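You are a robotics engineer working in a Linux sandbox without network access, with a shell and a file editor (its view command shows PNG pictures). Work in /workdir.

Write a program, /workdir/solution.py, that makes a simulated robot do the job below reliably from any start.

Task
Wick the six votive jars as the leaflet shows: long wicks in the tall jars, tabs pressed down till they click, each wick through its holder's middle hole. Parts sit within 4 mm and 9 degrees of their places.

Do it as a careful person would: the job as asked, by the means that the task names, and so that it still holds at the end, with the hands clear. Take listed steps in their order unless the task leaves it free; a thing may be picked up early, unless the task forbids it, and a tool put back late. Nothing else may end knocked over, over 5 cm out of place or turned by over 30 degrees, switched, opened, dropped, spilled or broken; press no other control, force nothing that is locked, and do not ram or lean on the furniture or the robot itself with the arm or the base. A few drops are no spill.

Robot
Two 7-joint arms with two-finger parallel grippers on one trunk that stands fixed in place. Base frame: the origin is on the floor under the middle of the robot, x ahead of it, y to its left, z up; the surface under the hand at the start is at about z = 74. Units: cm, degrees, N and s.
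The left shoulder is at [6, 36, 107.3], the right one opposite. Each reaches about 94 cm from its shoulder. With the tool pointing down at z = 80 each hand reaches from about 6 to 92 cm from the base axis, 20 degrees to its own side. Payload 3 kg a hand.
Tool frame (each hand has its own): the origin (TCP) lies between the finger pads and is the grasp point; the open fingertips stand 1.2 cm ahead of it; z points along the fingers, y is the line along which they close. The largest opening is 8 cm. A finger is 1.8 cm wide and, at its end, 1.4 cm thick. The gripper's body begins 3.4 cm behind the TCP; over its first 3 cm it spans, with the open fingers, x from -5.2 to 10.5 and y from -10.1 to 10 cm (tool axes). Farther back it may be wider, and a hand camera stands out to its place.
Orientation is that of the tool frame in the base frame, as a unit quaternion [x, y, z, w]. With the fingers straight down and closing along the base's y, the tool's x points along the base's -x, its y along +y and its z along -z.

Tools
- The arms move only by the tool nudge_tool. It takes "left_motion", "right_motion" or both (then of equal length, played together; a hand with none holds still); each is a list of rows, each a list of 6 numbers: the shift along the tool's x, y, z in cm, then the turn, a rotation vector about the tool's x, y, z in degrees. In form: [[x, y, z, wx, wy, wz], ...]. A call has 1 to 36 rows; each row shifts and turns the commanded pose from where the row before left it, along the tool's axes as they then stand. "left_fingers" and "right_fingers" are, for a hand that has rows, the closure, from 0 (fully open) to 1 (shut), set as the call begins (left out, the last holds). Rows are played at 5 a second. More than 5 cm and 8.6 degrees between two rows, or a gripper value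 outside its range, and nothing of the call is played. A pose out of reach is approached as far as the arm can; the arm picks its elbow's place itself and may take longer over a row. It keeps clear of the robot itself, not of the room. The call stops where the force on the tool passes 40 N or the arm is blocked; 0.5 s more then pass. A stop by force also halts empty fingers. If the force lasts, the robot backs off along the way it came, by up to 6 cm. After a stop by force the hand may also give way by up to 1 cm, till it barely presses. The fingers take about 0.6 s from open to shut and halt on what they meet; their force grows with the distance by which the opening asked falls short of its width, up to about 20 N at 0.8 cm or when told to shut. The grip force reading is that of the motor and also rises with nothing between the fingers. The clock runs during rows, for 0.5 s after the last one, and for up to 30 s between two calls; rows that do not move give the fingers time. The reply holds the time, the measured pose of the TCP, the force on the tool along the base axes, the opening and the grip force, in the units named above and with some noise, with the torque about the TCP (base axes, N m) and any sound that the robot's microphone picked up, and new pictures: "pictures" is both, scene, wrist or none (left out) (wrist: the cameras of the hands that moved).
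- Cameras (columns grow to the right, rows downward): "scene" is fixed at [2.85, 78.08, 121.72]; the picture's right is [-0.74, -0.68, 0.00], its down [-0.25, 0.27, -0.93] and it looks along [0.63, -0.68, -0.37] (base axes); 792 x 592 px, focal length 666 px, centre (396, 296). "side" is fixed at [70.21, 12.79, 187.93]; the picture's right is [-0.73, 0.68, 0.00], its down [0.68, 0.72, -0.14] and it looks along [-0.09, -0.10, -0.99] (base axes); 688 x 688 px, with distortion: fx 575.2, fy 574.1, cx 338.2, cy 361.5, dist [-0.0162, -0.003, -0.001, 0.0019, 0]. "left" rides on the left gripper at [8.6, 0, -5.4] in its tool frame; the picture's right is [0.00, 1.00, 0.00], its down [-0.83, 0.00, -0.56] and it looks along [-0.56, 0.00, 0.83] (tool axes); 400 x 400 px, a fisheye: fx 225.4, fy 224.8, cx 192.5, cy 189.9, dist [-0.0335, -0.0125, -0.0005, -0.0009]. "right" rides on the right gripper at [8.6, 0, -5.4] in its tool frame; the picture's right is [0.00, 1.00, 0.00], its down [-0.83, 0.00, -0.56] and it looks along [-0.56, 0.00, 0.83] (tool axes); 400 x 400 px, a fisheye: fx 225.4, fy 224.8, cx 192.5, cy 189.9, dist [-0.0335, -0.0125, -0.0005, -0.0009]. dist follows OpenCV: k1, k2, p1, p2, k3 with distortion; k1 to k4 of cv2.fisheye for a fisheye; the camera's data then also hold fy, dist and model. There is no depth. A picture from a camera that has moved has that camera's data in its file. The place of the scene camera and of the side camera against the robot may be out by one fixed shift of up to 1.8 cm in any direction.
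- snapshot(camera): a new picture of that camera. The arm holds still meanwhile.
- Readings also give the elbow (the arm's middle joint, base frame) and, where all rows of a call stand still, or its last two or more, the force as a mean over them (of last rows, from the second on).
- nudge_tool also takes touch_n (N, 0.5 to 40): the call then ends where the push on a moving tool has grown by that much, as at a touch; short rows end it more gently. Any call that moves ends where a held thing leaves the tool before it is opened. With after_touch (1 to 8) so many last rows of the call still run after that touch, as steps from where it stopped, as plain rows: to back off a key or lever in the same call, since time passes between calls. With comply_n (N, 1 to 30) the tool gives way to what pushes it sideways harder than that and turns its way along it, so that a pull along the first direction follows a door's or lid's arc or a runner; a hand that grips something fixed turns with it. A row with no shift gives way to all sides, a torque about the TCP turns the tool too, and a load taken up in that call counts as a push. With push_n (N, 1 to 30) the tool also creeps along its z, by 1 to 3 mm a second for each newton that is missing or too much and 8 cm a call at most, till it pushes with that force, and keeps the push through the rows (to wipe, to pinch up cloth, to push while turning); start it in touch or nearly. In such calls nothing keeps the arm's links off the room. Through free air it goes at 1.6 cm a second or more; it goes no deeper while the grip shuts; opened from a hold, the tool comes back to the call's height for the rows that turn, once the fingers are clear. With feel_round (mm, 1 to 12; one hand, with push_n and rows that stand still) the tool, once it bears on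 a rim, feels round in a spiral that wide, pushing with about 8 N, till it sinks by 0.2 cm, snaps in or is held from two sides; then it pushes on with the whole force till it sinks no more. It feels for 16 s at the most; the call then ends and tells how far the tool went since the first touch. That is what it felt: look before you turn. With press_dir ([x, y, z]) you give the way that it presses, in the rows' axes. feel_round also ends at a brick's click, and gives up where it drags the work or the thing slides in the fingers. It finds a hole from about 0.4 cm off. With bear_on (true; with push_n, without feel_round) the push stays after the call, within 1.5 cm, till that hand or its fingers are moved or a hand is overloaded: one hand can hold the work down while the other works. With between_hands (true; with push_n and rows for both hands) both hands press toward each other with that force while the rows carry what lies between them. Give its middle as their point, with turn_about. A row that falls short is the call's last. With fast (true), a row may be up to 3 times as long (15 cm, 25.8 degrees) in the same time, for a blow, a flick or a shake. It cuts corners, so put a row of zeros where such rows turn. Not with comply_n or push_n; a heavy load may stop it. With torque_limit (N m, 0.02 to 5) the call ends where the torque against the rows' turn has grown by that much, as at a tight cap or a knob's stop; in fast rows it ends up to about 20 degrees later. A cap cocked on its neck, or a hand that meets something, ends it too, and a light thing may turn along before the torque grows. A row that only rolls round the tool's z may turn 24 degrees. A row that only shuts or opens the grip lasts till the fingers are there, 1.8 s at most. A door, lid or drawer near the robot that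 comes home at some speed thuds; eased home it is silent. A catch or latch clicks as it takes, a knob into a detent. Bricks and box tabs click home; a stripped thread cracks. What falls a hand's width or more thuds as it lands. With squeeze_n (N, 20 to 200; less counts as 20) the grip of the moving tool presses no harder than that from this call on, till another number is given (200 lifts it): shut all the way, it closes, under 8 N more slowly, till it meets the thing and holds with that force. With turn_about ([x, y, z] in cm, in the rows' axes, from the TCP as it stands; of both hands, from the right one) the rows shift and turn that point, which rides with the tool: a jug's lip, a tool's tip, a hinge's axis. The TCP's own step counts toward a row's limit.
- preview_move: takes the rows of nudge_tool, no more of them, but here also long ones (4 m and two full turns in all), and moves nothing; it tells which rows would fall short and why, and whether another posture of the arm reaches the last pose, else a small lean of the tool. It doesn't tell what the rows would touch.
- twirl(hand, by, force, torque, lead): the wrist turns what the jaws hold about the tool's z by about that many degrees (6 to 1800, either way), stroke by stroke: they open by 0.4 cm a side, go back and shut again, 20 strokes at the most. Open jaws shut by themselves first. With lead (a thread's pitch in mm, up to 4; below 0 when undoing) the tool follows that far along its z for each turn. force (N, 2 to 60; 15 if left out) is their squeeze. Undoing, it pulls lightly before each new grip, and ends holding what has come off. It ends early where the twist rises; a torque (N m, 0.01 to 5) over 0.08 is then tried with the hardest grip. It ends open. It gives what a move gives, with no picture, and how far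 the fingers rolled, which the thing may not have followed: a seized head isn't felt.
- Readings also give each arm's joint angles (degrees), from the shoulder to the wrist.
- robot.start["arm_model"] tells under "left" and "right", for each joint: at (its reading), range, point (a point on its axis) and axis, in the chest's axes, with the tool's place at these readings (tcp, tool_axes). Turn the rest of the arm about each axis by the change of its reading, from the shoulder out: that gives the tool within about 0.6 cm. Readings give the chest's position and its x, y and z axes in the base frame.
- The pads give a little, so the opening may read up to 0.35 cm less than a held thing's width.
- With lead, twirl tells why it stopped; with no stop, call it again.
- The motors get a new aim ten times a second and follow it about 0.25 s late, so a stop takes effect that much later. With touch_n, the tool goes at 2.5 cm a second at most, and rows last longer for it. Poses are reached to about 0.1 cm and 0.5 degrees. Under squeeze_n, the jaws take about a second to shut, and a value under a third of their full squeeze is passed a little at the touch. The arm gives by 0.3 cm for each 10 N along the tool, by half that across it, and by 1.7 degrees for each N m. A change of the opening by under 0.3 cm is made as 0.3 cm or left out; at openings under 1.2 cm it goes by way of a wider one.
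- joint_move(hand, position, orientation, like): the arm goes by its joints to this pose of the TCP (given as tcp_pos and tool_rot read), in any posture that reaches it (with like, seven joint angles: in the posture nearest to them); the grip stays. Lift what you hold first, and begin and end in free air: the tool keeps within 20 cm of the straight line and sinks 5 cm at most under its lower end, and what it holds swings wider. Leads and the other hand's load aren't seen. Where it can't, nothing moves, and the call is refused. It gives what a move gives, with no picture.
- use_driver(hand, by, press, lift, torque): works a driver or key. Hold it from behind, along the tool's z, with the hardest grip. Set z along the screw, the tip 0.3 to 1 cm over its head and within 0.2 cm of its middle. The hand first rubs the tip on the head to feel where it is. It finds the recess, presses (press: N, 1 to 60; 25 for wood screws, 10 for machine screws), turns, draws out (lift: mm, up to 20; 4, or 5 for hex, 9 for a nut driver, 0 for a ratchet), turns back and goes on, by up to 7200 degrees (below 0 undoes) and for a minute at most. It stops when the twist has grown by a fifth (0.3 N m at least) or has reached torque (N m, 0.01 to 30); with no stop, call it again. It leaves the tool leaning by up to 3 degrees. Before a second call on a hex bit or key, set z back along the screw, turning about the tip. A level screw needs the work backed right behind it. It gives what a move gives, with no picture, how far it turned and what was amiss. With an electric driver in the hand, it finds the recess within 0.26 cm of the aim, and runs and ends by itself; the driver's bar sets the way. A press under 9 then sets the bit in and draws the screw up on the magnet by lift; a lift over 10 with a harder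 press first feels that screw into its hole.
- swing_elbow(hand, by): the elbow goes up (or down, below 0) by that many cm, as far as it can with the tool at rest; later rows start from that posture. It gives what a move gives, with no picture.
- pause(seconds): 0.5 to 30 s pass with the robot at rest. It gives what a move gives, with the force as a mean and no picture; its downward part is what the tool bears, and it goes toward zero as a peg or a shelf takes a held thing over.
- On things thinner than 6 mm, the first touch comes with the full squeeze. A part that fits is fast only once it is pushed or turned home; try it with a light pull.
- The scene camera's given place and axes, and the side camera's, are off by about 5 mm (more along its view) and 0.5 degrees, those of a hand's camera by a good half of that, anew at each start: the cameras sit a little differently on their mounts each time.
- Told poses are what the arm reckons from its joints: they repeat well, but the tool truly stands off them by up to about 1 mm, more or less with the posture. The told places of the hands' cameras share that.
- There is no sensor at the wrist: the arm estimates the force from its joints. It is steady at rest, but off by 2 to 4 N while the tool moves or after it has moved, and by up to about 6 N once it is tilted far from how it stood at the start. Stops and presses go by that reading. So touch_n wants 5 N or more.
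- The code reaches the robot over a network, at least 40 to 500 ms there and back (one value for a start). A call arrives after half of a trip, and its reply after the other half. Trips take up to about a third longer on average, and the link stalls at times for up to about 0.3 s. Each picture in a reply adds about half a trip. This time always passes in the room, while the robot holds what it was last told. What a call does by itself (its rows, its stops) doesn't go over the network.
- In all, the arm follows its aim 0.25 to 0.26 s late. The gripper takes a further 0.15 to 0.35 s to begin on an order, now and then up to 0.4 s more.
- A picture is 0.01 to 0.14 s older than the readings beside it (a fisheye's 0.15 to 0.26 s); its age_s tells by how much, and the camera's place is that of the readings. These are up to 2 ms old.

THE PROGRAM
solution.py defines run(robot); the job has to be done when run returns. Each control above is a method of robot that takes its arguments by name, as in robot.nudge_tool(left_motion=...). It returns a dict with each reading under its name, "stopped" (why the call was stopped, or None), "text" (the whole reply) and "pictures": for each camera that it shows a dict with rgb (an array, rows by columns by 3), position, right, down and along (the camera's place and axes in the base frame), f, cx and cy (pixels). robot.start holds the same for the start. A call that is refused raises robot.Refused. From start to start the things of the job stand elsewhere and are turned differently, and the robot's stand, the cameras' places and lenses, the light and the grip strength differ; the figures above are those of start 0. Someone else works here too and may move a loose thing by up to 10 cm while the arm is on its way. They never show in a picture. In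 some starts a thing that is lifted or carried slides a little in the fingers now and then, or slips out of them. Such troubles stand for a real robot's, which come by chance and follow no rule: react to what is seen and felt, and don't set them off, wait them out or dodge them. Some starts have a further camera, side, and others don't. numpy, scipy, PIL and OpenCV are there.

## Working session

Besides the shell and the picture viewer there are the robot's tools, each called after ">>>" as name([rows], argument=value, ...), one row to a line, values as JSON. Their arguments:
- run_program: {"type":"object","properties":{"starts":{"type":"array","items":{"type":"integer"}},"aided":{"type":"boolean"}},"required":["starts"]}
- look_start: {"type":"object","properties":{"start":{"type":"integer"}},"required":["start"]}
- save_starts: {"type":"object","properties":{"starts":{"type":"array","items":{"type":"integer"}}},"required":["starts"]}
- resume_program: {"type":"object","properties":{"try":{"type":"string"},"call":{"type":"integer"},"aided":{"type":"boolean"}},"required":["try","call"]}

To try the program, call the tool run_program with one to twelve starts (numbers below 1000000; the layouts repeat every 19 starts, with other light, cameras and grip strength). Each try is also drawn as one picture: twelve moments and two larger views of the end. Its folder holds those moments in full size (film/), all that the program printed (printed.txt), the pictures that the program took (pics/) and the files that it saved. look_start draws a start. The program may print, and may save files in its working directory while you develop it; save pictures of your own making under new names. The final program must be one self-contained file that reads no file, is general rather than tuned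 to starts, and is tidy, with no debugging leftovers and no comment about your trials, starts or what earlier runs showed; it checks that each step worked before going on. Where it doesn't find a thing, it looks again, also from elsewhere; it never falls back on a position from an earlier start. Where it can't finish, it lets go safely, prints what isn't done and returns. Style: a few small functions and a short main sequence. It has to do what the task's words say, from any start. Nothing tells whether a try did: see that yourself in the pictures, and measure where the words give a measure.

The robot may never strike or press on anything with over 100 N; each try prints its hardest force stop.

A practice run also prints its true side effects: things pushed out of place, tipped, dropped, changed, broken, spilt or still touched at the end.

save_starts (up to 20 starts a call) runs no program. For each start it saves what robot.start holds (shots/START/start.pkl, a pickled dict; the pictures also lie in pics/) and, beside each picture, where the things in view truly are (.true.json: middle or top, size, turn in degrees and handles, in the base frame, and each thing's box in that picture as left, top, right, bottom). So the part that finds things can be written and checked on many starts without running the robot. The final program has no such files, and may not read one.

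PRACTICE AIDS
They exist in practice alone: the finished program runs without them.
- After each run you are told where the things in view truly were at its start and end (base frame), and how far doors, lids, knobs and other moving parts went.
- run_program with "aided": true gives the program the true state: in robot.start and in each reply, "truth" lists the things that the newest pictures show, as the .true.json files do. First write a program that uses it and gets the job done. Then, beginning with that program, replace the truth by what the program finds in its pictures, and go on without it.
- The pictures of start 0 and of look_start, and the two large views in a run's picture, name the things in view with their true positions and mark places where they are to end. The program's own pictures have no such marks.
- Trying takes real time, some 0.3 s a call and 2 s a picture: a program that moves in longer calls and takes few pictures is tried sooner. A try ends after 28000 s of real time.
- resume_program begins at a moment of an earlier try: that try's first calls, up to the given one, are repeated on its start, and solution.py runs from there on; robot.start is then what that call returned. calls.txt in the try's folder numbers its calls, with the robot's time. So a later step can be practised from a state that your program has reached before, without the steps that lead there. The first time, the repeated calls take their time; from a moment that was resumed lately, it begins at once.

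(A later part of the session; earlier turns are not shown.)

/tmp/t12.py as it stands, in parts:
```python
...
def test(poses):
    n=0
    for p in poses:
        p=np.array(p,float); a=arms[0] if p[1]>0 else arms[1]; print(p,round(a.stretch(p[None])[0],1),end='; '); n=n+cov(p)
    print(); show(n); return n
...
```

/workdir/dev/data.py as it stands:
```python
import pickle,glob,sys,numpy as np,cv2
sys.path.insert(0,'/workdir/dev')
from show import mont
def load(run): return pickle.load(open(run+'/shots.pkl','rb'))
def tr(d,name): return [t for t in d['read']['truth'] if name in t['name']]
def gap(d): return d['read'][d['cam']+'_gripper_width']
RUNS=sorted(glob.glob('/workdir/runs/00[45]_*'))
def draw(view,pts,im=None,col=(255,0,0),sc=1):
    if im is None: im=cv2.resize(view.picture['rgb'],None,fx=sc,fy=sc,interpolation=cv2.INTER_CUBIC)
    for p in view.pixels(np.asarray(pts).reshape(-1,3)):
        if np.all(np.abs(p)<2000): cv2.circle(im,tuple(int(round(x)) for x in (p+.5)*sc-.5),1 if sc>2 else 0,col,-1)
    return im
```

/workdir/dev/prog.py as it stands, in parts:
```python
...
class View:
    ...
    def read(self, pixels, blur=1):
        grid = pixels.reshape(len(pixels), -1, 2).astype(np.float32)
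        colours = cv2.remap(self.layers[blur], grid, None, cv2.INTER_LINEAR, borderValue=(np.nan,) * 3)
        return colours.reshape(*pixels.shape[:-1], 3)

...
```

```bash
cd /workdir && cat > /tmp/t13.py <<'E'
exec(open('/tmp/t12.py').read().split("if __name__")[0])
A=[(68,15,0),(76,35,-90),(68,62,-90),(68,52,0),(52,62,0),(48,30,0),(68,-20,0),(52,-20,0)]
B=[(72,-10,90),(50,-8,-60),(72,25,70),(72,58,60),(45,60,-60),(45,20,60)]
test([(x,y,104,w,-20) for x,y,w in A]); test([(x,y,104,w,-20) for x,y,w in A+B])
E
python /tmp/t13.py | cut -c1-700
```

```text
[ 68.  15. 104.   0. -20.] 66.7; [ 76.  35. 104. -90. -20.] 63.8; [ 68.  62. 104. -90. -20.] 58.1; [ 68.  52. 104.   0. -20.] 65.5; [ 52.  62. 104.   0. -20.] 54.1; [ 48.  30. 104.   0. -20.] 45.4; [ 68. -20. 104.   0. -20.] 65.5; [ 52. -20. 104.   0. -20.] 50.8; 
       2222111111111.......         ......
    1111233222111111..1111...   .11111....
  11111133322221111121121111....1111111...
 11111113332222111111222111.....1111111...
111111113332222111112222211.....1111111...
1111111133333231111122222111....1111111...
111222223333333333332222211222221111111111
112233334444333433333222212222223222222111
112223334444334444444322112222223222222111
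112223334444334544444322112222223222222111
112223334444334544443211112222223222222111
212233344444334454443211112322233222222211
223333334444335554443221112333333222222222
223333333454444554443222224433333222222222
222333333354444555442222223433333222222222
222333333443344555332222223433332222222222
222233333443333344322222223333332222222222
112233333433333334322222223333322222222222
111111211222222232211111112212211111111121
111111111222222221111111112211111111111111
111111111122222221111111111211111111111111
111111111122222211111111111211111111111111
[ 68.  15. 104.   0. -20.] 66.7; [ 76.  35. 104. -90. -20.] 63.8; [ 68.  62. 104. -90. -20.] 58.1; [ 68.  52. 104.   0. -20.] 65.5; [ 52.  62. 104.   0. -20.] 54.1; [ 48.  30. 104.   0. -20.] 45.4; [ 68. -20. 104.   0. -20.] 65.5; [ 52. -20. 104.   0. -20.] 50.8; [ 72. -10. 104.  90. -20.] 67.4; [ 50.  -8. 104. -60. -20.] 46.5; [ 72.  25. 104.  70. -20.] 62.1; [ 72.  58. 104.  60. -20.] 69.0; [ 45.  60. 104. -60. -20.] 40.8; [ 45.  20. 104.  60. -20.] 38.7; 
       22222222221111111111         11111.
    1211234333222211112222111   1222221111
  1122223443333332213223222211112222222111
 11222224443334333332333222112212222222111
11122222444333433333333333322221222222211.
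11222222444444533333333333332222222222211.
112333334444455555554333333555432222222221
113344445555455655555333345555334333333221
112245555555456666665435456555434334333221
113335555555445766655445456664434344433221
223335555555555667654334456665545444443221
323355566566556586665444445645565444443322
334555556666557686665554445655665444444333
334555555676666876666555557755666444444333
333455555576666977665555556755666444444332
333445555665566877554555556756665444433322
333344555665555556544455556555565544332222
223344445655554335434445545555543333222222
222222322333332233322223334434432222111121
222222222333322221222222334433322222211111
122222222233332222222222333433222222221111
122222222233333222222222233433222222221111
```

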